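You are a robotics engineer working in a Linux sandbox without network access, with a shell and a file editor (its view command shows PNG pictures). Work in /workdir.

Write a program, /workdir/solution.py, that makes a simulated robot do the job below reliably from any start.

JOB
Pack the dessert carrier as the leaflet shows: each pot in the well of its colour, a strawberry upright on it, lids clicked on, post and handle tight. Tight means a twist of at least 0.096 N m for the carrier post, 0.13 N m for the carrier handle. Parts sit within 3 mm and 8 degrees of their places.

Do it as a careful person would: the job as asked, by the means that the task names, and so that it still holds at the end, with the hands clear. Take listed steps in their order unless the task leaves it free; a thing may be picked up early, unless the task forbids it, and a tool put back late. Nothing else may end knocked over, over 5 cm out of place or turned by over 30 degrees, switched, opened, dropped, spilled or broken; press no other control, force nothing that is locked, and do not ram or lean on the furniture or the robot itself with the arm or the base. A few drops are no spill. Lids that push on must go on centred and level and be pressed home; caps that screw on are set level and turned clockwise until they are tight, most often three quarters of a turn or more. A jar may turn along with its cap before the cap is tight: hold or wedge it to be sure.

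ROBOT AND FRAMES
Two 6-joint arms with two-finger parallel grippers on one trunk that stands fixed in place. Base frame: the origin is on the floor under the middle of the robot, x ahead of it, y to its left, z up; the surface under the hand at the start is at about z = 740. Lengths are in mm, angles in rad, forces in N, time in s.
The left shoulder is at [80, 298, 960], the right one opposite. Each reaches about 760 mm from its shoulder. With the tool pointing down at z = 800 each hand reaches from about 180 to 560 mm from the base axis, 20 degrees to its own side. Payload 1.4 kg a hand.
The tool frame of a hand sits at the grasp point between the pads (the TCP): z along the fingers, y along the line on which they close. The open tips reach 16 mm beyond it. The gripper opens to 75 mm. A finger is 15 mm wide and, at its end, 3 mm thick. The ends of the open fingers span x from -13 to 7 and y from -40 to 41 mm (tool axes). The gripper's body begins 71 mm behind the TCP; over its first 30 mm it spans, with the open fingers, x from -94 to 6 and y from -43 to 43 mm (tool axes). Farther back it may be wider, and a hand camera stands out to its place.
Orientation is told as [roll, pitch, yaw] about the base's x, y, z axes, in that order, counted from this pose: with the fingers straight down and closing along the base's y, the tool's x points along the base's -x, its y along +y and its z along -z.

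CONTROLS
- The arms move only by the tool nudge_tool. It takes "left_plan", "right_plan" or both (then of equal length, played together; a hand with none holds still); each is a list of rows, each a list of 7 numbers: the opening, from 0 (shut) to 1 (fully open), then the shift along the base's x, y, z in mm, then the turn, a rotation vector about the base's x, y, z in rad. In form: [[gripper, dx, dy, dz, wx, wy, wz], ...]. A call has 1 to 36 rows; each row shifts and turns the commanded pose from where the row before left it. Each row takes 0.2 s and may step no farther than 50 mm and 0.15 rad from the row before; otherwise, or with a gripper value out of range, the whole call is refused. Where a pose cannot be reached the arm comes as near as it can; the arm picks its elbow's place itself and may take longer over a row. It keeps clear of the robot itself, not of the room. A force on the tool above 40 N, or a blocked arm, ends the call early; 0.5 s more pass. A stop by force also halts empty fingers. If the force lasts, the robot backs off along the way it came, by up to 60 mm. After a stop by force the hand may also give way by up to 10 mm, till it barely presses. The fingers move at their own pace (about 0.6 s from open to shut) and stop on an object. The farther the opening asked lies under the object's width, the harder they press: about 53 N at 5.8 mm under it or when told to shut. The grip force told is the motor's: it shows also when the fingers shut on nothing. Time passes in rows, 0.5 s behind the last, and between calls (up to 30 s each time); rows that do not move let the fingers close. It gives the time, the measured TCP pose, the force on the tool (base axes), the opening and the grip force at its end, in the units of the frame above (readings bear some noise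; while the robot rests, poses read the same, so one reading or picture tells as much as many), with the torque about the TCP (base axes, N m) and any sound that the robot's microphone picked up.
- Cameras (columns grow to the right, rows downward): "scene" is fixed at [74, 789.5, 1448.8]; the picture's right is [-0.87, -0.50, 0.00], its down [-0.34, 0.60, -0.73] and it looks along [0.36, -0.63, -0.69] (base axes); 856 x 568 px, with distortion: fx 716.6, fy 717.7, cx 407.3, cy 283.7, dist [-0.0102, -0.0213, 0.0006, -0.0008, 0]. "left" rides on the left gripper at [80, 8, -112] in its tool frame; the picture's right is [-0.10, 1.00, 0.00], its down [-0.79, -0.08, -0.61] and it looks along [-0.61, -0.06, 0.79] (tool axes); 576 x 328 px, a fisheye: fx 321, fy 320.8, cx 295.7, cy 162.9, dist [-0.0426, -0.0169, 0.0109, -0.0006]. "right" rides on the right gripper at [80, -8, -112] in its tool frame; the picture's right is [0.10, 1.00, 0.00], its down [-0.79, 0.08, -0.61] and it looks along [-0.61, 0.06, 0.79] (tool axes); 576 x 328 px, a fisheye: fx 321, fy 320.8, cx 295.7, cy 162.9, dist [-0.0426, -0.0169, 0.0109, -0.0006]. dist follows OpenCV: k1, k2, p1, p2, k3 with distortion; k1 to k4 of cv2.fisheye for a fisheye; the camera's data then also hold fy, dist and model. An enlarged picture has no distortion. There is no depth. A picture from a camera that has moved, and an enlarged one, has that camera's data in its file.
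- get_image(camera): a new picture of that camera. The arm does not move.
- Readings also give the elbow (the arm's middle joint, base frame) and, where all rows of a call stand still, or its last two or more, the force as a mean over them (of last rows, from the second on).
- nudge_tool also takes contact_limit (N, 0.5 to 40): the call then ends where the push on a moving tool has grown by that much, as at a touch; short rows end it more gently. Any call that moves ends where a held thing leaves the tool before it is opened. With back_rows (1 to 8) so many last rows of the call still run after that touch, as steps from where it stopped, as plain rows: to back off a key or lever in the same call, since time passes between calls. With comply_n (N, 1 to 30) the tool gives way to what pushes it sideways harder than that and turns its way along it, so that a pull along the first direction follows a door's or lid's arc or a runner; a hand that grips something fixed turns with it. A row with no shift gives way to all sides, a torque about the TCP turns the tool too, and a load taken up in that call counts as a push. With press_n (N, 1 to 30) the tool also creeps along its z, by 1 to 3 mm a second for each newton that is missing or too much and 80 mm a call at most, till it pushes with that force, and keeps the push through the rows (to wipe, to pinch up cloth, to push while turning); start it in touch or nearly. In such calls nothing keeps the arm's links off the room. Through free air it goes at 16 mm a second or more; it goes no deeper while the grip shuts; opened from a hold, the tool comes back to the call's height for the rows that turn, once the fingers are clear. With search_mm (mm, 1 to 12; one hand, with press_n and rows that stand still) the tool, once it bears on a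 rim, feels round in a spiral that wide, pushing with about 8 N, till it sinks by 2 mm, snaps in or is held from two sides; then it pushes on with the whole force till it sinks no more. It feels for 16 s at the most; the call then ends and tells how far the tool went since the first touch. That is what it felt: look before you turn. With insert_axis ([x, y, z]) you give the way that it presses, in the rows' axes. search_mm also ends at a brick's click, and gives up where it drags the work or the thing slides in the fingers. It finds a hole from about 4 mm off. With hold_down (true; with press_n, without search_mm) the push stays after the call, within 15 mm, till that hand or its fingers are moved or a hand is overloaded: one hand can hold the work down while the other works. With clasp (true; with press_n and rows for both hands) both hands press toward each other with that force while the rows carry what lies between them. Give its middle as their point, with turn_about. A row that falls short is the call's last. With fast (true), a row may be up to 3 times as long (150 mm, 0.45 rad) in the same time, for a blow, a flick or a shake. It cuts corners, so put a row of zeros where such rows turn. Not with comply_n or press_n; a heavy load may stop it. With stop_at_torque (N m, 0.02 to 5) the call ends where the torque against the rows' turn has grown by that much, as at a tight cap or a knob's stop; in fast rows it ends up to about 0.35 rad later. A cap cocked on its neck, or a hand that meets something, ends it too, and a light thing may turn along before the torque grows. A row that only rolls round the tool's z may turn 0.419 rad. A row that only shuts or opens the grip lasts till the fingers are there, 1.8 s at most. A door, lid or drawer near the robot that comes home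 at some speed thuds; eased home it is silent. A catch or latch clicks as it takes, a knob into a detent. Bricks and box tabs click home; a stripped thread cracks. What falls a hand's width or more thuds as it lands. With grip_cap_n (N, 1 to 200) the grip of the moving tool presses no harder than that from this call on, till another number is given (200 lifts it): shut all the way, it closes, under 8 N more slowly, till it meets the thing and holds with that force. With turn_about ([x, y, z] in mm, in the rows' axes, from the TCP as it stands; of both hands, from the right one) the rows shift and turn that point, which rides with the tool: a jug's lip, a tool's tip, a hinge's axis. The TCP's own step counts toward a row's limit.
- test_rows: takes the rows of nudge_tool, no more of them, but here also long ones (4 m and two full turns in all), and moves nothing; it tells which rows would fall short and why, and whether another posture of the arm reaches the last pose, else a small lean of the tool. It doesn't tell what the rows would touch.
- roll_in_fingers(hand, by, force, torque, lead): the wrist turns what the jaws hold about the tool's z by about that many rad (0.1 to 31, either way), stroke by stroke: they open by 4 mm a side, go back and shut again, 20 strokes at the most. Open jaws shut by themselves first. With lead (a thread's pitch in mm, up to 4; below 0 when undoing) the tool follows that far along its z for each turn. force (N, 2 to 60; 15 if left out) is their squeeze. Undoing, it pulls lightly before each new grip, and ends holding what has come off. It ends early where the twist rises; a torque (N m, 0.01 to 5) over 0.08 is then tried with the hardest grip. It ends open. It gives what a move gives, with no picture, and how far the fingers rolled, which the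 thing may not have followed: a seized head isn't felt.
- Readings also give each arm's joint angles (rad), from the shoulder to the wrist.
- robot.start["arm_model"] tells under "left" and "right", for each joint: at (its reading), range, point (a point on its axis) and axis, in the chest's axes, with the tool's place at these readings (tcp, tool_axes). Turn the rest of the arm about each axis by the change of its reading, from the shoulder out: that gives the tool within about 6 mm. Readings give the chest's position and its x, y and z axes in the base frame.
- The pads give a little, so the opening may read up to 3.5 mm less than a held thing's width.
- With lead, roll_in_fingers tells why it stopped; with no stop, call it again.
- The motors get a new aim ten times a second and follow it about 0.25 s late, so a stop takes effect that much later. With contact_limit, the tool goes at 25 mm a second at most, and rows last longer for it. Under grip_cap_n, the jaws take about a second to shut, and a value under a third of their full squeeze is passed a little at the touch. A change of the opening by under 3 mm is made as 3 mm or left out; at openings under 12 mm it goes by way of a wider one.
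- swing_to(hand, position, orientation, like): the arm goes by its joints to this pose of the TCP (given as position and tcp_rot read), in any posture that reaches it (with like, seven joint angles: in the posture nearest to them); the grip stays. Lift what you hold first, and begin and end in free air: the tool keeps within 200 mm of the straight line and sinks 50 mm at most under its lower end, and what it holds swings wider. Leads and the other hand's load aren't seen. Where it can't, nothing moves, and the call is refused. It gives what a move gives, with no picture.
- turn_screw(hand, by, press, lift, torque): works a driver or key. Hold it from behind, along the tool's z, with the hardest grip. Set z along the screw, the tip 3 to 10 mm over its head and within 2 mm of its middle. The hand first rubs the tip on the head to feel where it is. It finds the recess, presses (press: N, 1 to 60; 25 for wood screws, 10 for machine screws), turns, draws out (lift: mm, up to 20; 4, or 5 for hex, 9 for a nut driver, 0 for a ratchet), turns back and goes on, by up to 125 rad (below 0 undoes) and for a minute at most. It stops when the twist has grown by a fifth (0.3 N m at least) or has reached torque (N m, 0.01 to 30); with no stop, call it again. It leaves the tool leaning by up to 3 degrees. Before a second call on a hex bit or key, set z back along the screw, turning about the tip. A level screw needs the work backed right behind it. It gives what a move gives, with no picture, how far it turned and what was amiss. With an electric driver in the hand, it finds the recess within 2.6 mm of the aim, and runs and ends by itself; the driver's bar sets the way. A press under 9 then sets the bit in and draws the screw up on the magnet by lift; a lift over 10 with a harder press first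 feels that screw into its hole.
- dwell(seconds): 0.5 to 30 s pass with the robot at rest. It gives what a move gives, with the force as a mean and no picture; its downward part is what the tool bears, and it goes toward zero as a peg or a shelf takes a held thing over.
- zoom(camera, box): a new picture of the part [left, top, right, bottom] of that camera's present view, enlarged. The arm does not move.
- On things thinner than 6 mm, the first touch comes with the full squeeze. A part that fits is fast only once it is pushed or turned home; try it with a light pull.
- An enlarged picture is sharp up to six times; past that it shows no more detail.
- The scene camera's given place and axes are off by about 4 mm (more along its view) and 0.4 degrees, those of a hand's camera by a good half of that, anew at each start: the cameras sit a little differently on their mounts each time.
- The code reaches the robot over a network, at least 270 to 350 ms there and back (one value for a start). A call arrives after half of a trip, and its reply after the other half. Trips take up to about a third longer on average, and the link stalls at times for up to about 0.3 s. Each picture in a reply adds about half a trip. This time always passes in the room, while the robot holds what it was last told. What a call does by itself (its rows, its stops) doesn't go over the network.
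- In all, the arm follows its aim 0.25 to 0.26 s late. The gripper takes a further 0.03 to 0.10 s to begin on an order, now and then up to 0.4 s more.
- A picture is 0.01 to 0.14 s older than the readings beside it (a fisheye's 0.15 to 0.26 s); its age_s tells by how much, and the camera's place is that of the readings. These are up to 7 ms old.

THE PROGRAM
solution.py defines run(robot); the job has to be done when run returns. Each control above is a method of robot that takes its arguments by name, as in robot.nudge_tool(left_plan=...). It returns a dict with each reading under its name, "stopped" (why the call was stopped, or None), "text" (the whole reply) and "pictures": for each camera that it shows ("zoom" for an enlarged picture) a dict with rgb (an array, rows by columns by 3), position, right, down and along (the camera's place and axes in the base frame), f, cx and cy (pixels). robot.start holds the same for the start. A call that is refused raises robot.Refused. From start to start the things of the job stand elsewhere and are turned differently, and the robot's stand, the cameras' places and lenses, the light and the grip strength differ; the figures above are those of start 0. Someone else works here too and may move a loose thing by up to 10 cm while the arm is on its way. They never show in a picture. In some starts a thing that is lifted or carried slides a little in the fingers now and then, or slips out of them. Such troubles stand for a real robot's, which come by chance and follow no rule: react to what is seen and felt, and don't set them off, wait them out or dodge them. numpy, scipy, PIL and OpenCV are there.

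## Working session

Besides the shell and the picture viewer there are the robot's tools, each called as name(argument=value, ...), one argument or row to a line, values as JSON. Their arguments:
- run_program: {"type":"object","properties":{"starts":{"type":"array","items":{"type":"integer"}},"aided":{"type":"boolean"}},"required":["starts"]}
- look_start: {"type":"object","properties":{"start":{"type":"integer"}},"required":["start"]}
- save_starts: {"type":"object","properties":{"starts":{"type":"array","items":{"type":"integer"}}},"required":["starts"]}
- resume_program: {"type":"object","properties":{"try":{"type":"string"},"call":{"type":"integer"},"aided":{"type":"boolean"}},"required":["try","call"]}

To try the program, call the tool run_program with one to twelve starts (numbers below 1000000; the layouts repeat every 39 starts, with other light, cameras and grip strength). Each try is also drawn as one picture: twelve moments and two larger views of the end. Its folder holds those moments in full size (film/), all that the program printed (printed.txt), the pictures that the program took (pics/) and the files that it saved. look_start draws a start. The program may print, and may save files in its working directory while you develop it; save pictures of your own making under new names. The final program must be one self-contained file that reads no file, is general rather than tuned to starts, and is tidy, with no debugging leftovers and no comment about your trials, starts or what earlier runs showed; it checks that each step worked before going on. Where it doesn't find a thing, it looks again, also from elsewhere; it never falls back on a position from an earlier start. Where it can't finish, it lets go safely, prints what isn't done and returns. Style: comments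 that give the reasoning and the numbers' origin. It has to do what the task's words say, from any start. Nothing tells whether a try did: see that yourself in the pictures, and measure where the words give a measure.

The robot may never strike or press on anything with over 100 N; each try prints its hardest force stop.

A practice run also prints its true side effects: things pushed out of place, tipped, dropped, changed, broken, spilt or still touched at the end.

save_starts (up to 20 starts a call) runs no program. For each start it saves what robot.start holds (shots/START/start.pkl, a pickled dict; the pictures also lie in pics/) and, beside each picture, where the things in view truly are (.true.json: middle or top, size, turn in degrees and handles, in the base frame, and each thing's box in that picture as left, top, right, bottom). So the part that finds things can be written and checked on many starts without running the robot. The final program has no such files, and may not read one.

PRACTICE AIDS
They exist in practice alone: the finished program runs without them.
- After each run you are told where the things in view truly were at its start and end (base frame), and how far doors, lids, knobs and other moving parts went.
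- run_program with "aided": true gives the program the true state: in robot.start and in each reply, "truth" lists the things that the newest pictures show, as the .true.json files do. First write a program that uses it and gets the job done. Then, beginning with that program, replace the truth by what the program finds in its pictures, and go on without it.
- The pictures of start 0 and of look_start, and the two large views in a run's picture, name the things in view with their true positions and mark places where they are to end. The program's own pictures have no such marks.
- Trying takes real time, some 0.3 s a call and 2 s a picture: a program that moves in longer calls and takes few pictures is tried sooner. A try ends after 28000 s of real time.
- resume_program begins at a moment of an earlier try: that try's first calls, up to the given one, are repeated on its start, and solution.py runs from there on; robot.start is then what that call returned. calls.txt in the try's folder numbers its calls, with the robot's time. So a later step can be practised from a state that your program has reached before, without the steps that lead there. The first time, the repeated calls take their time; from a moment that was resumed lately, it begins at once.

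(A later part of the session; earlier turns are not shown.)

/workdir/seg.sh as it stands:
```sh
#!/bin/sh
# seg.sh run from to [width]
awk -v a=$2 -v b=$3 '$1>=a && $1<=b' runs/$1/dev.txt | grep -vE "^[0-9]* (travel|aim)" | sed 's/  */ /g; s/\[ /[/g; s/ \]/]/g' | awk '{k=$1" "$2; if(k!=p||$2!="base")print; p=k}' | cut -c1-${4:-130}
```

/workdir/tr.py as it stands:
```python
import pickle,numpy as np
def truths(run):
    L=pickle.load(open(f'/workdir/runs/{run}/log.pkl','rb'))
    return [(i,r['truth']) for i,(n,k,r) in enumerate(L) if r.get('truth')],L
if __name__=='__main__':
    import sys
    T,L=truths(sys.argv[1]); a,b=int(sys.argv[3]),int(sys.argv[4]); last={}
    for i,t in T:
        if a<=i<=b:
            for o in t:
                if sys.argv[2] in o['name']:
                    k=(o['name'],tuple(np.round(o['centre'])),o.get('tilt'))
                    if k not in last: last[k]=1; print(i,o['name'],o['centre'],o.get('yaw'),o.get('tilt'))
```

run_program(
  starts=[351,353,356,357,359,360,361,364,366,367],
  aided=true,
)

```text
start 351: the program ran to its end; ended at 2652 s after 1170 calls; force stops 0; side effects: none; picture: runs/050_start351/film.png
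truly, at the start (base frame, mm): carrier base middle [488.0, 64.0, 754.0], turned -92.0 degrees; strawberry fluff pot middle [663.0, 312.0, 770.0], turned -180.0 degrees; small strawberry middle [439.0, 270.0, 755.0], turned -127.0 degrees; lemon fluff pot middle [571.0, 352.0, 770.0], turned -135.0 degrees; small strawberry middle [432.0, 215.0, 755.0], turned -5.0 degrees; chocolate fluff pot middle [645.0, 6.0, 770.0], turned 83.0 degrees; small strawberry middle [565.0, 448.0, 755.0], turned -69.0 degrees; blueberry fluff pot middle [357.0, 500.0, 770.0], turned -40.0 degrees; small strawberry middle [318.0, 46.0, 755.0], turned -50.0 degrees; cool pack middle [485.0, 478.0, 774.0], turned 92.0 degrees; keeper disc middle [699.0, -265.0, 749.0], turned -178.0 degrees; dome lid middle [324.0, -103.0, 759.0], turned -53.0 degrees; dome lid middle [561.0, -159.0, 759.0], turned -169.0 degrees; dome lid middle [437.0, -160.0, 759.0], turned 138.0 degrees; dome lid middle [329.0, -231.0, 759.0], turned -142.0 degrees; carrier post middle [338.0, -329.0, 808.0], turned -96.0 degrees
truly, at the end (base frame, mm): carrier base middle [366.0, 41.0, 754.0], turned -92.0 degrees; strawberry fluff pot middle [321.0, 90.0, 785.0], turned 139.0 degrees; lemon fluff pot middle [318.0, -5.0, 785.0], turned -106.0 degrees; small strawberry middle [318.0, -4.0, 822.0], turned -22.0 degrees; chocolate fluff pot middle [412.0, -8.0, 785.0], turned 163.0 degrees; small strawberry middle [411.0, -7.0, 822.0], turned -57.0 degrees; small strawberry middle [321.0, 90.0, 822.0], turned -65.0 degrees; cool pack middle [366.0, 42.0, 789.0], turned 30.0 degrees; keeper disc middle [367.0, 41.0, 855.0], turned -150.0 degrees; dome lid middle [321.0, 90.0, 826.0], turned -47.0 degrees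; dome lid middle [318.0, -5.0, 826.0], turned 167.0 degrees; dome lid middle [412.0, -8.0, 826.0], turned -76.0 degrees; carrier handle middle [366.0, 41.0, 886.0], turned -93.0 degrees; fruit slate middle [344.0, 325.0, 743.0], turned -90.0 degrees; drying board middle [408.0, -336.0, 750.0], turned -96.0 degrees
T 63 the strawberry could not be picked up
T 437 the brown pot does not go into its place
T 440 the carrier base is not where it was
T 739 the right arm did not get to its goal
T 844 the handle could not be passed from hand to hand
The carrier is packed.
real 3183 cpu 232 calls 1171 MB 342

start 353: the program ran to its end; ended at 2511 s after 1138 calls; force stops 0; side effects: none; picture: runs/050_start353/film.png
truly, at the start (base frame, mm): carrier base middle [466.0, -43.0, 754.0], turned -87.0 degrees; strawberry fluff pot middle [619.0, -35.0, 770.0], turned 166.0 degrees; small strawberry middle [630.0, 261.0, 755.0], turned 112.0 degrees; lemon fluff pot middle [481.0, 231.0, 770.0], turned -100.0 degrees; small strawberry middle [315.0, 45.0, 755.0], turned -132.0 degrees; chocolate fluff pot middle [471.0, 122.0, 770.0], turned 20.0 degrees; small strawberry middle [511.0, 346.0, 755.0], turned -56.0 degrees; blueberry fluff pot middle [460.0, 420.0, 770.0], turned -91.0 degrees; small strawberry middle [297.0, -89.0, 755.0], turned -156.0 degrees; cool pack middle [611.0, 172.0, 774.0], turned -132.0 degrees; keeper disc middle [588.0, -255.0, 749.0], turned -91.0 degrees; dome lid middle [328.0, -236.0, 759.0], turned 174.0 degrees; dome lid middle [382.0, -541.0, 759.0], turned -159.0 degrees; dome lid middle [639.0, -119.0, 759.0], turned 0.0 degrees; dome lid middle [450.0, -322.0, 759.0], turned -73.0 degrees; carrier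 post middle [344.0, -420.0, 808.0], turned -90.0 degrees
truly, at the end (base frame, mm): carrier base middle [415.0, -94.0, 754.0], turned -87.0 degrees; strawberry fluff pot middle [366.0, -49.0, 785.0], turned 96.0 degrees; lemon fluff pot middle [370.0, -144.0, 785.0], turned 168.0 degrees; small strawberry middle [371.0, -146.0, 822.0], turned 145.0 degrees; chocolate fluff pot middle [465.0, -139.0, 785.0], turned 72.0 degrees; small strawberry middle [367.0, -50.0, 822.0], turned -109.0 degrees; blueberry fluff pot middle [459.0, -45.0, 785.0], turned -98.0 degrees; cool pack middle [416.0, -95.0, 789.0], turned -168.0 degrees; keeper disc middle [415.0, -95.0, 855.0], turned -60.0 degrees; dome lid middle [459.0, -45.0, 826.0], turned -138.0 degrees; dome lid middle [366.0, -49.0, 826.0], turned -54.0 degrees; dome lid middle [465.0, -139.0, 826.0], turned 73.0 degrees; dome lid middle [370.0, -144.0, 826.0], turned -30.0 degrees; carrier handle middle [415.0, -94.0, 886.0], turned 86.0 degrees; drying board middle [414.0, -420.0, 750.0], turned -90.0 degrees; fruit slate middle [344.0, 225.0, 743.0], turned -90.0 degrees
T 326 the brown pot has not stayed in its place
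T 556 the lid does not click on
T 803 the handle has not caught its thread
The carrier is packed.
real 3039 cpu 189 calls 1139 MB 315

start 356: the program ran to its end; ended at 2800 s after 1240 calls; force stops 0; side effects: none; picture: runs/050_start356/film.png
truly, at the start (base frame, mm): carrier base middle [443.0, 56.0, 754.0], turned -149.0 degrees; strawberry fluff pot middle [251.0, 124.0, 770.0], turned -115.0 degrees; small strawberry middle [482.0, 381.0, 755.0], turned 89.0 degrees; lemon fluff pot middle [365.0, 304.0, 770.0], turned -156.0 degrees; small strawberry middle [181.0, 99.0, 755.0], turned -2.0 degrees; chocolate fluff pot middle [638.0, 263.0, 770.0], turned 120.0 degrees; small strawberry middle [378.0, 395.0, 755.0], turned 27.0 degrees; blueberry fluff pot middle [297.0, 549.0, 770.0], turned -140.0 degrees; small strawberry middle [299.0, 314.0, 750.0], turned -93.0 degrees; cool pack middle [481.0, 453.0, 774.0], turned -54.0 degrees; keeper disc middle [471.0, -180.0, 749.0], turned -96.0 degrees; dome lid middle [348.0, -418.0, 759.0], turned -135.0 degrees; dome lid middle [213.0, -234.0, 759.0], turned -94.0 degrees; dome lid middle [242.0, 34.0, 759.0], turned 176.0 degrees; dome lid middle [253.0, -139.0, 759.0], turned -108.0 degrees; carrier post middle [244.0, -324.0, 808.0], turned -90.0 degrees
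truly, at the end (base frame, mm): carrier base middle [389.0, 65.0, 754.0], turned -142.0 degrees; lemon fluff pot middle [322.0, 73.0, 785.0], turned -168.0 degrees; chocolate fluff pot middle [380.0, -1.0, 785.0], turned 169.0 degrees; small strawberry middle [323.0, 74.0, 822.0], turned -138.0 degrees; blueberry fluff pot middle [455.0, 57.0, 785.0], turned 128.0 degrees; small strawberry middle [381.0, -2.0, 822.0], turned 110.0 degrees; cool pack middle [388.0, 64.0, 789.0], turned -105.0 degrees; keeper disc middle [388.0, 64.0, 855.0], turned -59.0 degrees; dome lid middle [380.0, -1.0, 826.0], turned -6.0 degrees; dome lid middle [455.0, 57.0, 826.0], turned -56.0 degrees; dome lid middle [322.0, 73.0, 826.0], turned -51.0 degrees; carrier handle middle [389.0, 65.0, 886.0], turned -151.0 degrees; fruit slate middle [222.0, 333.0, 743.0], turned -89.0 degrees; drying board middle [314.0, -323.0, 750.0], turned -90.0 degrees
T 57 the carrier base is not where it was
T 449 the strawberry is not well in its place
T 622 the left arm did not get to its goal
T 791 the right arm did not get to its goal
The carrier is packed.
real 3305 cpu 293 calls 1241 MB 378

start 357: the program ran to its end; ended at 2095 s after 806 calls; force stops 0; side effects: none; picture: runs/050_start357/film.png
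truly, at the start (base frame, mm): carrier base middle [477.0, 65.0, 754.0], turned -123.0 degrees; strawberry fluff pot middle [377.0, 296.0, 770.0], turned 27.0 degrees; small strawberry middle [396.0, 420.0, 755.0], turned 132.0 degrees; lemon fluff pot middle [291.0, 491.0, 770.0], turned 99.0 degrees; small strawberry middle [291.0, 183.0, 755.0], turned 1.0 degrees; chocolate fluff pot middle [603.0, 390.0, 770.0], turned -80.0 degrees; small strawberry middle [277.0, 122.0, 755.0], turned -86.0 degrees; blueberry fluff pot middle [497.0, 513.0, 770.0], turned -109.0 degrees; small strawberry middle [259.0, 415.0, 761.0], turned -7.0 degrees; cool pack middle [546.0, 270.0, 774.0], turned -29.0 degrees; keeper disc middle [543.0, -187.0, 749.0], turned -89.0 degrees; dome lid middle [284.0, -124.0, 759.0], turned -122.0 degrees; dome lid middle [289.0, -226.0, 759.0], turned -160.0 degrees; dome lid middle [289.0, -18.0, 759.0], turned -104.0 degrees; dome lid middle [387.0, -132.0, 759.0], turned -32.0 degrees; carrier post middle [372.0, -330.0, 808.0], turned -91.0 degrees
truly, at the end (base frame, mm): carrier base middle [392.0, 79.0, 754.0], turned -123.0 degrees; strawberry fluff pot middle [377.0, 296.0, 770.0], turned 27.0 degrees; small strawberry middle [396.0, 420.0, 755.0], turned 132.0 degrees; lemon fluff pot middle [291.0, 491.0, 770.0], turned 99.0 degrees; small strawberry middle [291.0, 183.0, 755.0], turned 1.0 degrees; chocolate fluff pot middle [603.0, 390.0, 770.0], turned -80.0 degrees; small strawberry middle [277.0, 122.0, 755.0], turned -86.0 degrees; blueberry fluff pot middle [497.0, 513.0, 770.0], turned -109.0 degrees; small strawberry middle [259.0, 415.0, 761.0], turned -7.0 degrees; cool pack middle [546.0, 270.0, 774.0], turned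 -29.0 degrees; keeper disc middle [543.0, -187.0, 749.0], turned -89.0 degrees; dome lid middle [284.0, -124.0, 759.0], turned -122.0 degrees; dome lid middle [289.0, -226.0, 759.0], turned -160.0 degrees; dome lid middle [289.0, -18.0, 759.0], turned -104.0 degrees; dome lid middle [387.0, -132.0, 759.0], turned -32.0 degrees; carrier post middle [442.0, -231.0, 800.0], turned -50.0 degrees
T 76 the right arm did not get to its goal
T 325 no post is to be seen
T 483 no post is to be seen
T 560 the right arm did not get to its goal
T 805 no post is to be seen
Stopped because no post is to be seen. Not done: put the post on; tighten the post; put the cool pack over the post; put the yellow pot in its well; put the pink pot in its well; put the purple pot in its well; put the brown pot in its well; put a strawberry on the yellow pot; put a strawberry on the pink pot; put a strawberry on the purple pot; put a strawberry on the brown pot; click a lid onto the yellow pot; click a lid onto the pink pot; click a lid onto the purple pot; click a lid onto the brown pot; put the keeper disc on; put the handle on; tighten the handle; draw the hands back.
real 2239 cpu 321 calls 807 MB 393

start 359: the program ran to its end; ended at 2137 s after 935 calls; force stops 0; side effects: none; picture: runs/050_start359/film.png
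truly, at the start (base frame, mm): carrier base middle [375.0, -35.0, 754.0], turned -55.0 degrees; strawberry fluff pot middle [319.0, 392.0, 770.0], turned 106.0 degrees; small strawberry middle [405.0, 167.0, 755.0], turned 113.0 degrees; lemon fluff pot middle [531.0, 291.0, 770.0], turned -57.0 degrees; small strawberry middle [330.0, 208.0, 761.0], turned -43.0 degrees; chocolate fluff pot middle [530.0, 202.0, 770.0], turned 109.0 degrees; small strawberry middle [406.0, 347.0, 755.0], turned 98.0 degrees; blueberry fluff pot middle [566.0, 83.0, 770.0], turned -14.0 degrees; small strawberry middle [240.0, 144.0, 755.0], turned 15.0 degrees; cool pack middle [466.0, 431.0, 774.0], turned -56.0 degrees; keeper disc middle [560.0, -286.0, 749.0], turned -91.0 degrees; dome lid middle [241.0, -230.0, 759.0], turned 107.0 degrees; dome lid middle [282.0, -340.0, 759.0], turned -97.0 degrees; dome lid middle [380.0, -216.0, 759.0], turned -90.0 degrees; dome lid middle [405.0, -319.0, 759.0], turned 50.0 degrees; carrier post middle [358.0, -480.0, 808.0], turned -71.0 degrees
truly, at the end (base frame, mm): carrier base middle [375.0, -35.0, 754.0], turned -55.0 degrees; strawberry fluff pot middle [309.0, -24.0, 785.0], turned 51.0 degrees; small strawberry middle [309.0, -24.0, 822.0], turned 49.0 degrees; lemon fluff pot middle [363.0, -100.0, 785.0], turned -111.0 degrees; chocolate fluff pot middle [440.0, -46.0, 785.0], turned 73.0 degrees; blueberry fluff pot middle [386.0, 31.0, 785.0], turned -79.0 degrees; small strawberry middle [363.0, -99.0, 822.0], turned 21.0 degrees; cool pack middle [374.0, -35.0, 789.0], turned -121.0 degrees; keeper disc middle [375.0, -35.0, 855.0], turned -56.0 degrees; dome lid middle [440.0, -46.0, 826.0], turned 142.0 degrees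; dome lid middle [386.0, 31.0, 826.0], turned -11.0 degrees; dome lid middle [363.0, -100.0, 826.0], turned -36.0 degrees; dome lid middle [309.0, -24.0, 826.0], turned 66.0 degrees; carrier handle middle [375.0, -35.0, 886.0], turned -82.0 degrees; drying board middle [424.0, -457.0, 750.0], turned -71.0 degrees; fruit slate middle [294.0, 225.0, 743.0], turned -90.0 degrees
T 658 the handle has not caught its thread
The carrier is packed.
real 2654 cpu 145 calls 936 MB 276

start 360: the program ran to its end; ended at 2116 s after 935 calls; force stops 0; side effects: none; picture: runs/050_start360/film.png
truly, at the start (base frame, mm): carrier base middle [410.0, -34.0, 754.0], turned -93.0 degrees; strawberry fluff pot middle [559.0, 314.0, 770.0], turned -58.0 degrees; small strawberry middle [572.0, 199.0, 755.0], turned 103.0 degrees; lemon fluff pot middle [412.0, 286.0, 770.0], turned -98.0 degrees; small strawberry middle [267.0, 46.0, 755.0], turned 15.0 degrees; chocolate fluff pot middle [581.0, 18.0, 770.0], turned -57.0 degrees; small strawberry middle [517.0, 229.0, 755.0], turned -72.0 degrees; blueberry fluff pot middle [431.0, 171.0, 770.0], turned 113.0 degrees; small strawberry middle [230.0, 244.0, 755.0], turned -111.0 degrees; cool pack middle [418.0, 378.0, 774.0], turned -96.0 degrees; keeper disc middle [541.0, -260.0, 749.0], turned -89.0 degrees; dome lid middle [251.0, -215.0, 759.0], turned -32.0 degrees; dome lid middle [390.0, -264.0, 759.0], turned 125.0 degrees; dome lid middle [265.0, -333.0, 759.0], turned -31.0 degrees; dome lid middle [592.0, -95.0, 759.0], turned -9.0 degrees; carrier post middle [356.0, -434.0, 808.0], turned -104.0 degrees
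truly, at the end (base frame, mm): carrier base middle [386.0, -59.0, 754.0], turned -93.0 degrees; strawberry fluff pot middle [340.0, -10.0, 785.0], turned -110.0 degrees; small strawberry middle [430.0, -107.0, 822.0], turned 82.0 degrees; lemon fluff pot middle [336.0, -104.0, 785.0], turned -60.0 degrees; small strawberry middle [341.0, -10.0, 822.0], turned -73.0 degrees; chocolate fluff pot middle [430.0, -108.0, 785.0], turned -79.0 degrees; small strawberry middle [336.0, -103.0, 822.0], turned -61.0 degrees; cool pack middle [385.0, -59.0, 789.0], turned -159.0 degrees; keeper disc middle [387.0, -59.0, 855.0], turned -52.0 degrees; dome lid middle [340.0, -10.0, 826.0], turned 5.0 degrees; dome lid middle [336.0, -104.0, 826.0], turned 152.0 degrees; dome lid middle [430.0, -108.0, 826.0], turned 67.0 degrees; carrier handle middle [386.0, -59.0, 886.0], turned 105.0 degrees; drying board middle [424.0, -450.0, 750.0], turned -104.0 degrees; fruit slate middle [294.0, 225.0, 743.0], turned -90.0 degrees
The carrier is packed.
real 2710 cpu 131 calls 936 MB 282

start 361: the program ran to its end; ended at 2084 s after 887 calls; force stops 0; side effects: none; picture: runs/050_start361/film.png
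truly, at the start (base frame, mm): carrier base middle [294.0, 18.0, 754.0], turned -149.0 degrees; strawberry fluff pot middle [510.0, -44.0, 770.0], turned 32.0 degrees; small strawberry middle [418.0, 344.0, 755.0], turned -140.0 degrees; lemon fluff pot middle [553.0, 351.0, 770.0], turned 82.0 degrees; small strawberry middle [493.0, 163.0, 755.0], turned -47.0 degrees; chocolate fluff pot middle [338.0, 303.0, 770.0], turned 53.0 degrees; small strawberry middle [484.0, 438.0, 755.0], turned 79.0 degrees; blueberry fluff pot middle [474.0, 53.0, 770.0], turned 21.0 degrees; small strawberry middle [444.0, 212.0, 755.0], turned -91.0 degrees; cool pack middle [290.0, 464.0, 774.0], turned -175.0 degrees; keeper disc middle [540.0, -196.0, 749.0], turned -90.0 degrees; dome lid middle [230.0, -242.0, 759.0], turned -133.0 degrees; dome lid middle [234.0, -496.0, 759.0], turned 47.0 degrees; dome lid middle [374.0, -254.0, 759.0], turned -80.0 degrees; dome lid middle [507.0, -416.0, 759.0], turned 99.0 degrees; carrier post middle [244.0, -370.0, 808.0], turned -90.0 degrees
truly, at the end (base frame, mm): carrier base middle [294.0, 18.0, 754.0], turned -149.0 degrees; small strawberry middle [359.0, 1.0, 822.0], turned -155.0 degrees; lemon fluff pot middle [230.0, 35.0, 785.0], turned 61.0 degrees; small strawberry middle [278.0, -47.0, 822.0], turned -2.0 degrees; chocolate fluff pot middle [278.0, -46.0, 785.0], turned -16.0 degrees; blueberry fluff pot middle [359.0, 1.0, 785.0], turned 12.0 degrees; small strawberry middle [230.0, 37.0, 822.0], turned -163.0 degrees; cool pack middle [293.0, 19.0, 789.0], turned 85.0 degrees; keeper disc middle [294.0, 18.0, 855.0], turned -73.0 degrees; dome lid middle [278.0, -46.0, 826.0], turned -101.0 degrees; dome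 lid middle [230.0, 35.0, 826.0], turned -80.0 degrees; dome lid middle [359.0, 1.0, 826.0], turned -130.0 degrees; carrier handle middle [294.0, 18.0, 886.0], turned 129.0 degrees; drying board middle [314.0, -370.0, 750.0], turned -90.0 degrees; fruit slate middle [244.0, 275.0, 743.0], turned -90.0 degrees
T 205 the cool pack is not well in its place
T 454 the strawberry is not well in its place
The carrier is packed.
real 2631 cpu 160 calls 888 MB 306

start 364: the program ran to its end; ended at 2244 s after 973 calls; force stops 0; side effects: none; picture: runs/050_start364/film.png
truly, at the start (base frame, mm): carrier base middle [493.0, 71.0, 754.0], turned -86.0 degrees; strawberry fluff pot middle [394.0, 274.0, 770.0], turned -129.0 degrees; small strawberry middle [339.0, 132.0, 755.0], turned -58.0 degrees; lemon fluff pot middle [407.0, 396.0, 770.0], turned -103.0 degrees; small strawberry middle [274.0, 118.0, 755.0], turned -78.0 degrees; chocolate fluff pot middle [634.0, 266.0, 770.0], turned 24.0 degrees; small strawberry middle [329.0, 539.0, 755.0], turned 136.0 degrees; blueberry fluff pot middle [534.0, 384.0, 770.0], turned 10.0 degrees; small strawberry middle [360.0, -1.0, 755.0], turned -167.0 degrees; cool pack middle [487.0, 253.0, 774.0], turned 144.0 degrees; keeper disc middle [550.0, -178.0, 749.0], turned -98.0 degrees; dome lid middle [347.0, -93.0, 759.0], turned -78.0 degrees; dome lid middle [281.0, -189.0, 759.0], turned -37.0 degrees; dome lid middle [272.0, 40.0, 759.0], turned 38.0 degrees; dome lid middle [403.0, -200.0, 759.0], turned 101.0 degrees; carrier post middle [365.0, -373.0, 808.0], turned -79.0 degrees
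truly, at the end (base frame, mm): carrier base middle [408.0, 85.0, 754.0], turned -87.0 degrees; strawberry fluff pot middle [358.0, 130.0, 785.0], turned -166.0 degrees; small strawberry middle [359.0, 130.0, 822.0], turned 89.0 degrees; lemon fluff pot middle [364.0, 35.0, 785.0], turned -79.0 degrees; small strawberry middle [453.0, 136.0, 822.0], turned -98.0 degrees; chocolate fluff pot middle [457.0, 41.0, 785.0], turned -3.0 degrees; small strawberry middle [366.0, 34.0, 822.0], turned 68.0 degrees; blueberry fluff pot middle [452.0, 136.0, 785.0], turned -116.0 degrees; small strawberry middle [459.0, 41.0, 822.0], turned -149.0 degrees; cool pack middle [407.0, 86.0, 789.0], turned 127.0 degrees; keeper disc middle [409.0, 85.0, 855.0], turned -64.0 degrees; dome lid middle [364.0, 35.0, 826.0], turned -64.0 degrees; dome lid middle [358.0, 130.0, 826.0], turned -14.0 degrees; dome lid middle [457.0, 41.0, 826.0], turned -17.0 degrees; dome lid middle [452.0, 136.0, 826.0], turned 125.0 degrees; carrier handle middle [408.0, 85.0, 886.0], turned 25.0 degrees
The carrier is packed.
real 2795 cpu 153 calls 974 MB 282

start 366: the program ran to its end; ended at 2282 s after 1003 calls; force stops 0; side effects: none; picture: runs/050_start366/film.png
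truly, at the start (base frame, mm): carrier base middle [423.0, -72.0, 754.0], turned 82.0 degrees; strawberry fluff pot middle [503.0, 103.0, 770.0], turned -4.0 degrees; small strawberry middle [371.0, 372.0, 755.0], turned 0.0 degrees; lemon fluff pot middle [523.0, 329.0, 770.0], turned -65.0 degrees; small strawberry middle [508.0, 181.0, 755.0], turned 10.0 degrees; chocolate fluff pot middle [607.0, 54.0, 770.0], turned 41.0 degrees; small strawberry middle [424.0, 73.0, 755.0], turned 32.0 degrees; blueberry fluff pot middle [602.0, 158.0, 770.0], turned -108.0 degrees; small strawberry middle [728.0, 178.0, 755.0], turned -48.0 degrees; cool pack middle [553.0, 451.0, 774.0], turned -156.0 degrees; keeper disc middle [655.0, -263.0, 749.0], turned -100.0 degrees; dome lid middle [483.0, -250.0, 759.0], turned -106.0 degrees; dome lid middle [394.0, -229.0, 759.0], turned -94.0 degrees; dome lid middle [668.0, -91.0, 759.0], turned 96.0 degrees; dome lid middle [590.0, -416.0, 759.0], turned -16.0 degrees; carrier post middle [365.0, -361.0, 808.0], turned -90.0 degrees
truly, at the end (base frame, mm): carrier base middle [423.0, -72.0, 754.0], turned 82.0 degrees; strawberry fluff pot middle [463.0, -125.0, 785.0], turned -32.0 degrees; small strawberry middle [463.0, -125.0, 822.0], turned -58.0 degrees; lemon fluff pot middle [475.0, -32.0, 785.0], turned -53.0 degrees; small strawberry middle [369.0, -113.0, 822.0], turned -12.0 degrees; chocolate fluff pot middle [382.0, -19.0, 785.0], turned 52.0 degrees; blueberry fluff pot middle [369.0, -112.0, 785.0], turned -87.0 degrees; small strawberry middle [384.0, -19.0, 822.0], turned 149.0 degrees; cool pack middle [423.0, -73.0, 789.0], turned 136.0 degrees; keeper disc middle [422.0, -72.0, 855.0], turned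 -68.0 degrees; dome lid middle [475.0, -32.0, 826.0], turned -123.0 degrees; dome lid middle [463.0, -125.0, 826.0], turned -12.0 degrees; dome lid middle [382.0, -19.0, 826.0], turned 48.0 degrees; dome lid middle [369.0, -112.0, 826.0], turned 25.0 degrees; carrier handle middle [423.0, -72.0, 886.0], turned 73.0 degrees; drying board middle [435.0, -361.0, 750.0], turned -90.0 degrees
T 422 the strawberry is not well in its place
The carrier is packed.
real 2842 cpu 154 calls 1004 MB 305

start 367: the program ran to its end; ended at 2023 s after 898 calls; force stops 0; side effects: none; picture: runs/050_start367/film.png
truly, at the start (base frame, mm): carrier base middle [483.0, 80.0, 754.0], turned -87.0 degrees; strawberry fluff pot middle [583.0, 428.0, 770.0], turned 60.0 degrees; small strawberry middle [330.0, 80.0, 755.0], turned 142.0 degrees; lemon fluff pot middle [470.0, 479.0, 770.0], turned -85.0 degrees; small strawberry middle [466.0, 244.0, 755.0], turned -129.0 degrees; chocolate fluff pot middle [535.0, 243.0, 770.0], turned -80.0 degrees; small strawberry middle [547.0, 357.0, 755.0], turned 64.0 degrees; blueberry fluff pot middle [340.0, 543.0, 770.0], turned -97.0 degrees; small strawberry middle [343.0, 188.0, 755.0], turned 60.0 degrees; cool pack middle [663.0, 424.0, 774.0], turned -178.0 degrees; keeper disc middle [578.0, -122.0, 749.0], turned -87.0 degrees; dome lid middle [311.0, -9.0, 759.0], turned -57.0 degrees; dome lid middle [589.0, -264.0, 759.0], turned 177.0 degrees; dome lid middle [409.0, -398.0, 759.0], turned -105.0 degrees; dome lid middle [430.0, -158.0, 759.0], turned -63.0 degrees; carrier post middle [344.0, -270.0, 808.0], turned -90.0 degrees
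truly, at the end (base frame, mm): carrier base middle [365.0, 44.0, 754.0], turned -87.0 degrees; strawberry fluff pot middle [315.0, 89.0, 785.0], turned -2.0 degrees; small strawberry middle [317.0, 88.0, 822.0], turned 167.0 degrees; lemon fluff pot middle [320.0, -6.0, 785.0], turned -59.0 degrees; small strawberry middle [321.0, -6.0, 822.0], turned -149.0 degrees; chocolate fluff pot middle [413.0, -1.0, 785.0], turned -151.0 degrees; small strawberry middle [414.0, -2.0, 822.0], turned -68.0 degrees; cool pack middle [364.0, 44.0, 789.0], turned 95.0 degrees; keeper disc middle [365.0, 43.0, 855.0], turned -56.0 degrees; dome lid middle [315.0, 89.0, 826.0], turned -92.0 degrees; dome lid middle [413.0, -1.0, 826.0], turned -81.0 degrees; dome lid middle [320.0, -6.0, 826.0], turned -30.0 degrees; carrier handle middle [365.0, 44.0, 886.0], turned 157.0 degrees; fruit slate middle [344.0, 375.0, 743.0], turned -90.0 degrees; drying board middle [414.0, -270.0, 750.0], turned -90.0 degrees
T 351 the left arm did not get to its goal
The carrier is packed.
real 2609 cpu 146 calls 899 MB 287
```

```bash
cd /workdir && ./seg.sh 050_start357 55 110 170 | grep -v -E ' aim | base ' | head -90; python3 tr.py 050_start357 post 50 130 | head -30
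```

```text
58 carried [-1.4 1.42 -0.34 0.2 0.29 0.1] [0.93 0.44 4.2] 6.9
62 plan post [367.48 -331.41 748.1] 1.8 1 0.4 35
65 hover post [-1.22 -0.07 -0.2 -0.02 0. -0.]
67 near 0.86 71 [-0.82 0.4 0.3 -0.03 0.02 0.]
71 grip post 16.9 32.6 1.2 [0.01 1.35 -0.95 0.25 0.12 0.2]
72 put 1.6 7
73 STOPPED nudge_tool stopped in row 13 (right hand): the held thing left the tool; the commanded pose is now the measured one
73 SOUND thud
75 TROUBLE the right arm did not get to its goal
50 carrier post [372.0, -330.0, 808.0] -91.0 0
70 carrier post [372.0, -331.0, 809.0] -91.0 1
72 carrier post [368.0, -331.0, 840.0] -91.0 1
73 carrier post [441.0, -232.0, 801.0] -50.0 1
74 carrier post [442.0, -231.0, 800.0] -50.0 0
```

```bash
cd /workdir && cat src/d_things.py
```

```text
# -------------------------------------------------------------------- things

GRID_STEP = 4.0
GRID = np.stack(np.meshgrid(np.arange(100, 920, GRID_STEP), np.arange(-800, 800, GRID_STEP), indexing="ij"), -1)


@functools.lru_cache(20)
def grid_pixels(view, camera, height):
    eye = np.frombuffer(camera).reshape(4, 4)[:3, 3]
    uv = view.project(np.dstack([GRID, np.full(GRID.shape[:2], TABLE + height)])).astype(np.float32)
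    near = norm(GRID - eye[:2]) < 1.9 * (eye[2] - TABLE - height)  # not at a grazing angle
    return uv, (view.visible(uv) & near).astype(np.float32)


def ground(view, names, height):
    """The share of some colours over the grid, taken to lie at a height above the table, and where it is in view."""
    uv, seen = grid_pixels(view, view.frame.tobytes(), height)
    return view.share(names, uv) * seen, seen


def largest_patch(mask):
    _, labels, stats, _ = cv2.connectedComponentsWithStats(mask.astype(np.uint8))
    return mask & (labels == 1 + np.argmax(np.r_[stats[1:, cv2.CC_STAT_AREA], 0]))


def average(image, kernel):
    return cv2.filter2D(image, -1, kernel, borderType=cv2.BORDER_CONSTANT)


def around(reach):
    steps = np.arange(-int(reach / GRID_STEP), int(reach / GRID_STEP) + 1) * GRID_STEP
    return np.stack(np.meshgrid(steps, steps, indexing="ij"), -1)


def ring(inner, outer):
    return lambda at: (norm(at) >= inner) & (norm(at) <= outer)


def patch(half_x, half_y, x=0, y=0):
    return lambda at: (abs(at - (x, y)) <= (half_x, half_y)).all(-1)


def border(half_x, half_y, width):
    return lambda at: patch(half_x + width, half_y + width)(at) & ~patch(half_x, half_y)(at)


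class Kind:
    """A kind of thing. Its frame is in the middle of its underside, z up as it stands when packed.

    bodies give its outline and solids what it hides. marks are (height, region, colours, weight):
    the weighted shares of colours in regions of level planes add up to about 1 where it stands.
    A lopsided thing has several looks, as it may face any way.
    """

    def __init__(self, name, number, radius, height, bodies, marks, solids=None, period=None, rests=np.eye(4), stacked=False):
        self.name, self.number, self.radius, self.height = name, number, radius, height
        self.bodies, self.marks, self.period, self.rests, self.kernels = bodies, marks, period, rests, None
        self.solids = solids or [Body(lathe([(radius, 0), (radius, height)]))]
        self.own_screens, self.looks = bodies if stacked else [], [bodies]
        self.upright, self.lying = self, np.eye(4)  # for a fallen thing: its kind proper, and that one's frame in this one's

    def spot(self, view, least, where=np.ones(GRID.shape[:2], bool), level=0.0):
        """The places on a part of the grid where a view matches the marks, best first; `level` is the underside's height."""
        cells = np.argwhere(where & (ground(view, self.marks[0][2], level + self.marks[0][0])[0] > 0.5))
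        if len(cells) < 5:
            return []
        area = around(1.45 * self.radius + 28)
        crop = tuple(slice(max(low - len(area), 0), high + len(area)) for low, high in zip(cells.min(0), cells.max(0)))
        maps = [[one[crop] for one in ground(view, names, level + height)] for height, _, names, _ in self.marks]
        yaws = np.linspace(0, self.period, int(self.period * self.radius / 12), endpoint=False) if self.period else [0.0]
        if self.kernels is None:
            self.kernels = np.array([[region(area @ rot(yaw * UP)[:2, :2]) for _, region, _, _ in self.marks]
                                     for yaw in yaws], np.float32)
            self.kernels /= self.kernels.sum((2, 3), keepdims=True)
        # A first, rough score over all yaws at once picks the places worth a closer look.
        rough, grid, found = self.score(maps, self.kernels.mean(0)) * where[crop], GRID[crop], []
        for _ in range(self.number + 2):
            cell = np.array(np.unravel_index(rough.argmax(), rough.shape))
            if rough[tuple(cell)] < (0.1 if self.period else least):
                break
            rough[norm(grid - grid[tuple(cell)]) < max(1.5 * self.radius, 30)] = 0
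            slack = int(self.radius / 3 / GRID_STEP) if self.period else 0
            window, near = (tuple(slice(max(c - reach, 0), c + reach + 1) for c in cell)
                            for reach in (len(area) // 2 + slack, slack))
            scores, part = np.zeros((len(yaws), *rough.shape), np.float32), [(a[window], b[window]) for a, b in maps]
            for score, kernels in zip(scores, self.kernels):
                score[window] = self.score(part, kernels)
            scores = scores[(slice(None), *near)]
            k, row, column = np.unravel_index(scores.argmax(), scores.shape)
            if scores.max() > least:
                found.append((float(scores.max()), upright(*grid[near][row, column], yaw=yaws[k]) @ self.rests))
        return sorted(found, key=lambda one: -one[0])

    def score(self, maps, kernels):
        return sum(mark[3] * average(share, kernel) / np.maximum(average(seen, kernel), 0.6)
                   for (share, seen), mark, kernel in zip(maps, self.marks, kernels))


# Sizes in mm, measured in close pictures.
PLATE_HALF, PLATE_TOP, RING_TOP, STUD_TOP = 95.0, 16.0, 28.3, 28.0
WELLS = np.array([(47.35, 47.35, PLATE_TOP), (-47.35, 47.35, PLATE_TOP), (-47.35, -47.35, PLATE_TOP), (47.35, -47.35, PLATE_TOP)])
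FLUFF_TOP, POST_SHOULDER, BOARD_TOP, MAT_TOP, PEG_OFFSET = 51.5, 93.0, 8.0, 6.0, 75.0
STEM, BAR_MIDDLE = 26.5, 35.2

RING_COLOURS = FLAVOURS + ("floor",)
WOOD, METAL, GLOOM = ("wood", "yellow"), ("white", "grey", "black", "brown"), ("black", "grey")
RINGS = [Body(lathe([(32.95, 0), (32.95, 11.7), (32.35, 12.3)], well), RING_COLOURS, ("white",), 48) for well in WELLS]
HOLES = [Hole(lathe([(27.8, 0), (27.8, 9.4), (30.8, 12.3)], well), ("white",), RING_COLOURS, 36) for well in WELLS]
PLATE = Body(rounded_box((PLATE_HALF, PLATE_HALF, 8), 3.4, (0, 0, 8)), ("white",), ("table",), 80)


def on_rings(at):
    return abs(norm(abs(at) - WELLS[0, :2]) - 30) < 5


BASE = Kind("base", 1, 95, RING_TOP, [PLATE] + RINGS + HOLES,
            [(20, on_rings, RING_COLOURS, 0.7), (20, lambda at: patch(92, 92)(at) & ~on_rings(at), ("white",), 0.6),
             (20, lambda at: patch(92, 92)(at) & ~on_rings(at), RING_COLOURS + ("table", "wood"), -0.6),
             (20, border(100, 100, 10), ("white",), -0.3)], [PLATE] + RINGS, np.pi / 2)
POTS = {colour: Kind(colour + " pot", 1, 27, 60, [Body(lathe([(24.9, FLUFF_TOP)]), (colour,), faint=True)],
                     [(50, ring(0, 23), (colour,), 0.85), (28, ring(0, 20), (colour,), 0.3),
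                      (50, ring(29, 40), (colour,), -0.5), (0, ring(50, 55), (colour,), -0.7)])
        for colour in FLAVOURS}
PACK = Kind("cool pack", 1, 27, 68,
            [Body(lathe([(24, 0), (27.1, 3), (27.1, 65.2), (24, 68.3)]), ("blue",), count=70),
             Hole(lathe([(9.7, 68.3)]), None, ("blue",), 24, faint=True)],
            [(66, ring(12, 25), ("blue",), 0.6), (4, ring(0, 24), ("blue",), 0.5), (66, ring(30, 40), ("blue",), -0.4)])
# A strawberry's sections (radius, height, shift): its tip leans to one side, and each section is a rounded triangle.
SECTIONS = np.array([(8.3, 0, -0.7), (11.0, 3.3, -0.5), (13.1, 7.3, -0.3), (13.3, 12.3, 0.2), (12.1, 17.3, 1.0),
                     (10.3, 21.8, 2.0), (8.1, 25.3, 2.9), (5.8, 27.8, 3.8), (2.4, 29.5, 4.6)])
BULGE = 1 + 0.067 * np.sin(2 * RING) - 0.034 * np.cos(3 * RING) + 0.019 * np.sin(3 * RING)
BERRY_FLESH = np.vstack([lathe([(r, 0)]) * BULGE[:, None] + (x, 0, z) for r, z, x in SECTIONS])[::2]
BERRY = Kind("strawberry", 4, 14, 30, [Body(lathe(SECTIONS[:, :2]), ("red",), count=40)],
             [(14, ring(0, 11), ("red",), 1.0), (14, ring(22, 32), ("red", "pink", "white"), -1.0)])
BERRY.looks = [[Body(BERRY_FLESH @ rot(yaw * UP), ("red",), count=40)] for yaw in RING[::4]]
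LID = Kind("lid", 4, 30.5, 38,
           [Body(lathe([(30.6, 0), (30.6, 10.3), (29.9, 11.3)]), ("white", "grey"), faint=True),
            Hole(lathe([(23.9, 9.8), (23.9, 11.3)]), None, ("white",), 36)],
           [(11, ring(24, 30), ("white",), 1.2), (11, ring(0, 18), ("white",), -0.6), (11, ring(35, 42), ("white",), -0.6)],
           [Body(lathe([(30.5, 0), (30.5, 11)])), Body(lathe([(25, 11), (24, 30), (12, 38)]))])
DISC = Kind("keeper disc", 1, 82, 18,
            [Body(lathe([(82.4, 0), (82.4, 3.5)]), WOOD, count=90), Body(lathe([(16, 17.5)]), WOOD, count=30, faint=True),
             Hole(lathe([(4.3, 17.5)]), None, WOOD, 12, faint=True)],
            [(4, ring(50, 80), WOOD, 1.0), (4, ring(86, 104), WOOD, -1.5)],
            [Body(lathe([(82, 0), (82, 4)])), Body(lathe([(16, 4), (16, 18)]))])
POST = Kind("post", 1, 9, 121,
            [Body(lathe([(3.7, 100), (3.7, 120), (3, 121)]), METAL, count=30, faint=True),
             Body(lathe([(7.6, 0), (9, 1.5), (9, 91.5), (7.6, POST_SHOULDER)]), count=60)],
            [(8, ring(10, 22), ("green",), 0.55), (124, ring(0, 4), METAL, 0.25), (113, ring(0, 4), METAL, 0.25),
             (101, ring(0, 8), METAL, 0.35), (116, ring(17, 22), METAL, -0.5)],
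            [Body(lathe([(9, 0), (9, POST_SHOULDER)])), Body(lathe([(4, POST_SHOULDER), (4, 121)]))],
            rests=pose((0, 0, BOARD_TOP)), stacked=True)
# In the hand: the post's silhouette hardly shows a slide along it, and dark fluff glints grey from so near.
HELD_LOOKS = {POST: POST.bodies + [Rim(lathe([(9, 91.3)]), METAL, count=48, faint=True)],
              POTS["brown"]: [Body(lathe([(24.9, FLUFF_TOP)]), ("brown", *GLOOM), faint=True)]}
HANDLE_BODIES = [Body(rounded_box((36.3, 10.1, 8.8), 6, (0, 0, BAR_MIDDLE)), GLOOM),
                 Body(lathe([(10.9, 0), (10.9, STEM)]), GLOOM, count=36)]
HANDLE = Kind("handle", 1, 36, 44, HANDLE_BODIES,
              [(40, patch(33, 7), GLOOM, 1.0), (40, border(42, 26, 10), GLOOM, -0.7)], HANDLE_BODIES, np.pi, stacked=True)
# A lying handle's frame is under the middle of its bar; its thicker stem tips it by 3 degrees.
HANDLE_LYING = pose((0, -35, 11), rot([-np.radians(93), 0, 0]))
LAID_BODIES = [Body(apply(HANDLE_LYING, body.points), GLOOM, count=body.count) for body in HANDLE_BODIES]
LAID_HANDLE = Kind("handle", 1, 36, 22, LAID_BODIES,
                   [(11, patch(33, 7, 0, 10), GLOOM, 0.7), (11, patch(8, 10, 0, -12), GLOOM, 0.4),
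                    (11, border(44, 30, 10), GLOOM, -0.9),
                    (11, lambda at: patch(9, 9, 28, -18)(at) | patch(9, 9, -28, -18)(at), GLOOM, -0.3)],
                   LAID_BODIES, 2 * np.pi, pose((0, 11, 0)), stacked=True)
KINDS = [POST, PACK, *POTS.values(), BERRY, LID, DISC, LAID_HANDLE]

# What makes a sighting: the least score of the marks, and share and number of outline points found.
PROOF = {**dict.fromkeys(KINDS, (0.6, 0.45, 14)), **dict.fromkeys(POTS.values(), (0.72, 0.6, 20)),
         POST: (0.9, 0.55, 24), HANDLE: (0.6, 0.6, 30), LAID_HANDLE: (0.6, 0.65, 30)}


class Fall(NamedTuple):
    """What there is to know of a kind of thing that has fallen over, in mm and degrees."""
    colour: str
    bodies: list
    middle: float  # of its coloured part, along its axis; it is gripped there
    width: float
    patch: float   # the radius of that part
    rests: list    # the tilts, and turns about its axis, at which it comes to rest; first one on its side
    rights: int    # let go at up to this tilt, it falls back upright, or at least not onto its side


FALLS = {**{kind: Fall(colour, [Body(lathe([(24.9, 2), (24.9, FLUFF_TOP)]), tuple({colour, "brown"}))], 27, 54, 28,
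                       [(90, 0), (50, 0), (0, 0), (180, 0)], 10)
            for colour, kind in POTS.items()},
         PACK: Fall("blue", PACK.bodies[:1], 34, 54, 32, [(90, 0), (50, 0), (0, 0)], 5),
         BERRY: Fall("red", [Body(BERRY_FLESH, ("red", "pink", "brown"), count=40)], 12, 27, 14,
                     [(104, 100), (120, -110), (115, -135), (115, 135), (91, 20), (40, 0), (0, 0)], 40),
         LID: Fall("white", [LID.bodies[0], Hole(lathe([(27.6, 0), (23.9, 9.8), (23.9, 11.3)]), None, ("white",), 36)],
                   5.6, 61, 32, [(109, 0), (0, 0), (180, 0)], 40),
         POST: Fall("white", [POST.bodies[0], Body(POST.bodies[1].points, METAL, faint=True)], 47, 18, 46,
                    [(90, 0), (0, 0)], 0)}


def placed(bodies, frame):
    return [type(body)(apply(frame, body.points), body.inside, body.outside, body.count, body.faint) for body in bodies]


def best_fit(fits):
    return max(fits, key=lambda fit: fit.score)


def locate(view, kind, frame, spread, reaches=(8, 4, 2.5, 2), screens=()):
    """Fit a thing's outline to a view, from a guess of its pose; screens are bodies, in the room, that may hide it.

    spread tells how far off the guess may be: sideways and in height (mm), in tilt and in yaw (rad).
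    """
    screens, to_camera = placed(screens, inv(frame)) + kind.own_screens, inv(view.frame)
    sideways, height, tilt, yaw = spread
    fit = best_fit(Fit(lambda x: [(view, to_camera @ nudged(frame, x), bodies, screens)],
                       [sideways, sideways, height, tilt, tilt, yaw if kind.period else 1e-6], reaches)
                   for bodies in (kind.looks if norm(gap(frame, view.frame)[:3]) < 250 else [kind.bodies]))
    fit.frame = nudged(frame, fit.x)
    return fit


def proven(kind, fit, share=1.0):
    return fit.support > share * PROOF[kind][1] and fit.count >= share * PROOF[kind][2]
```

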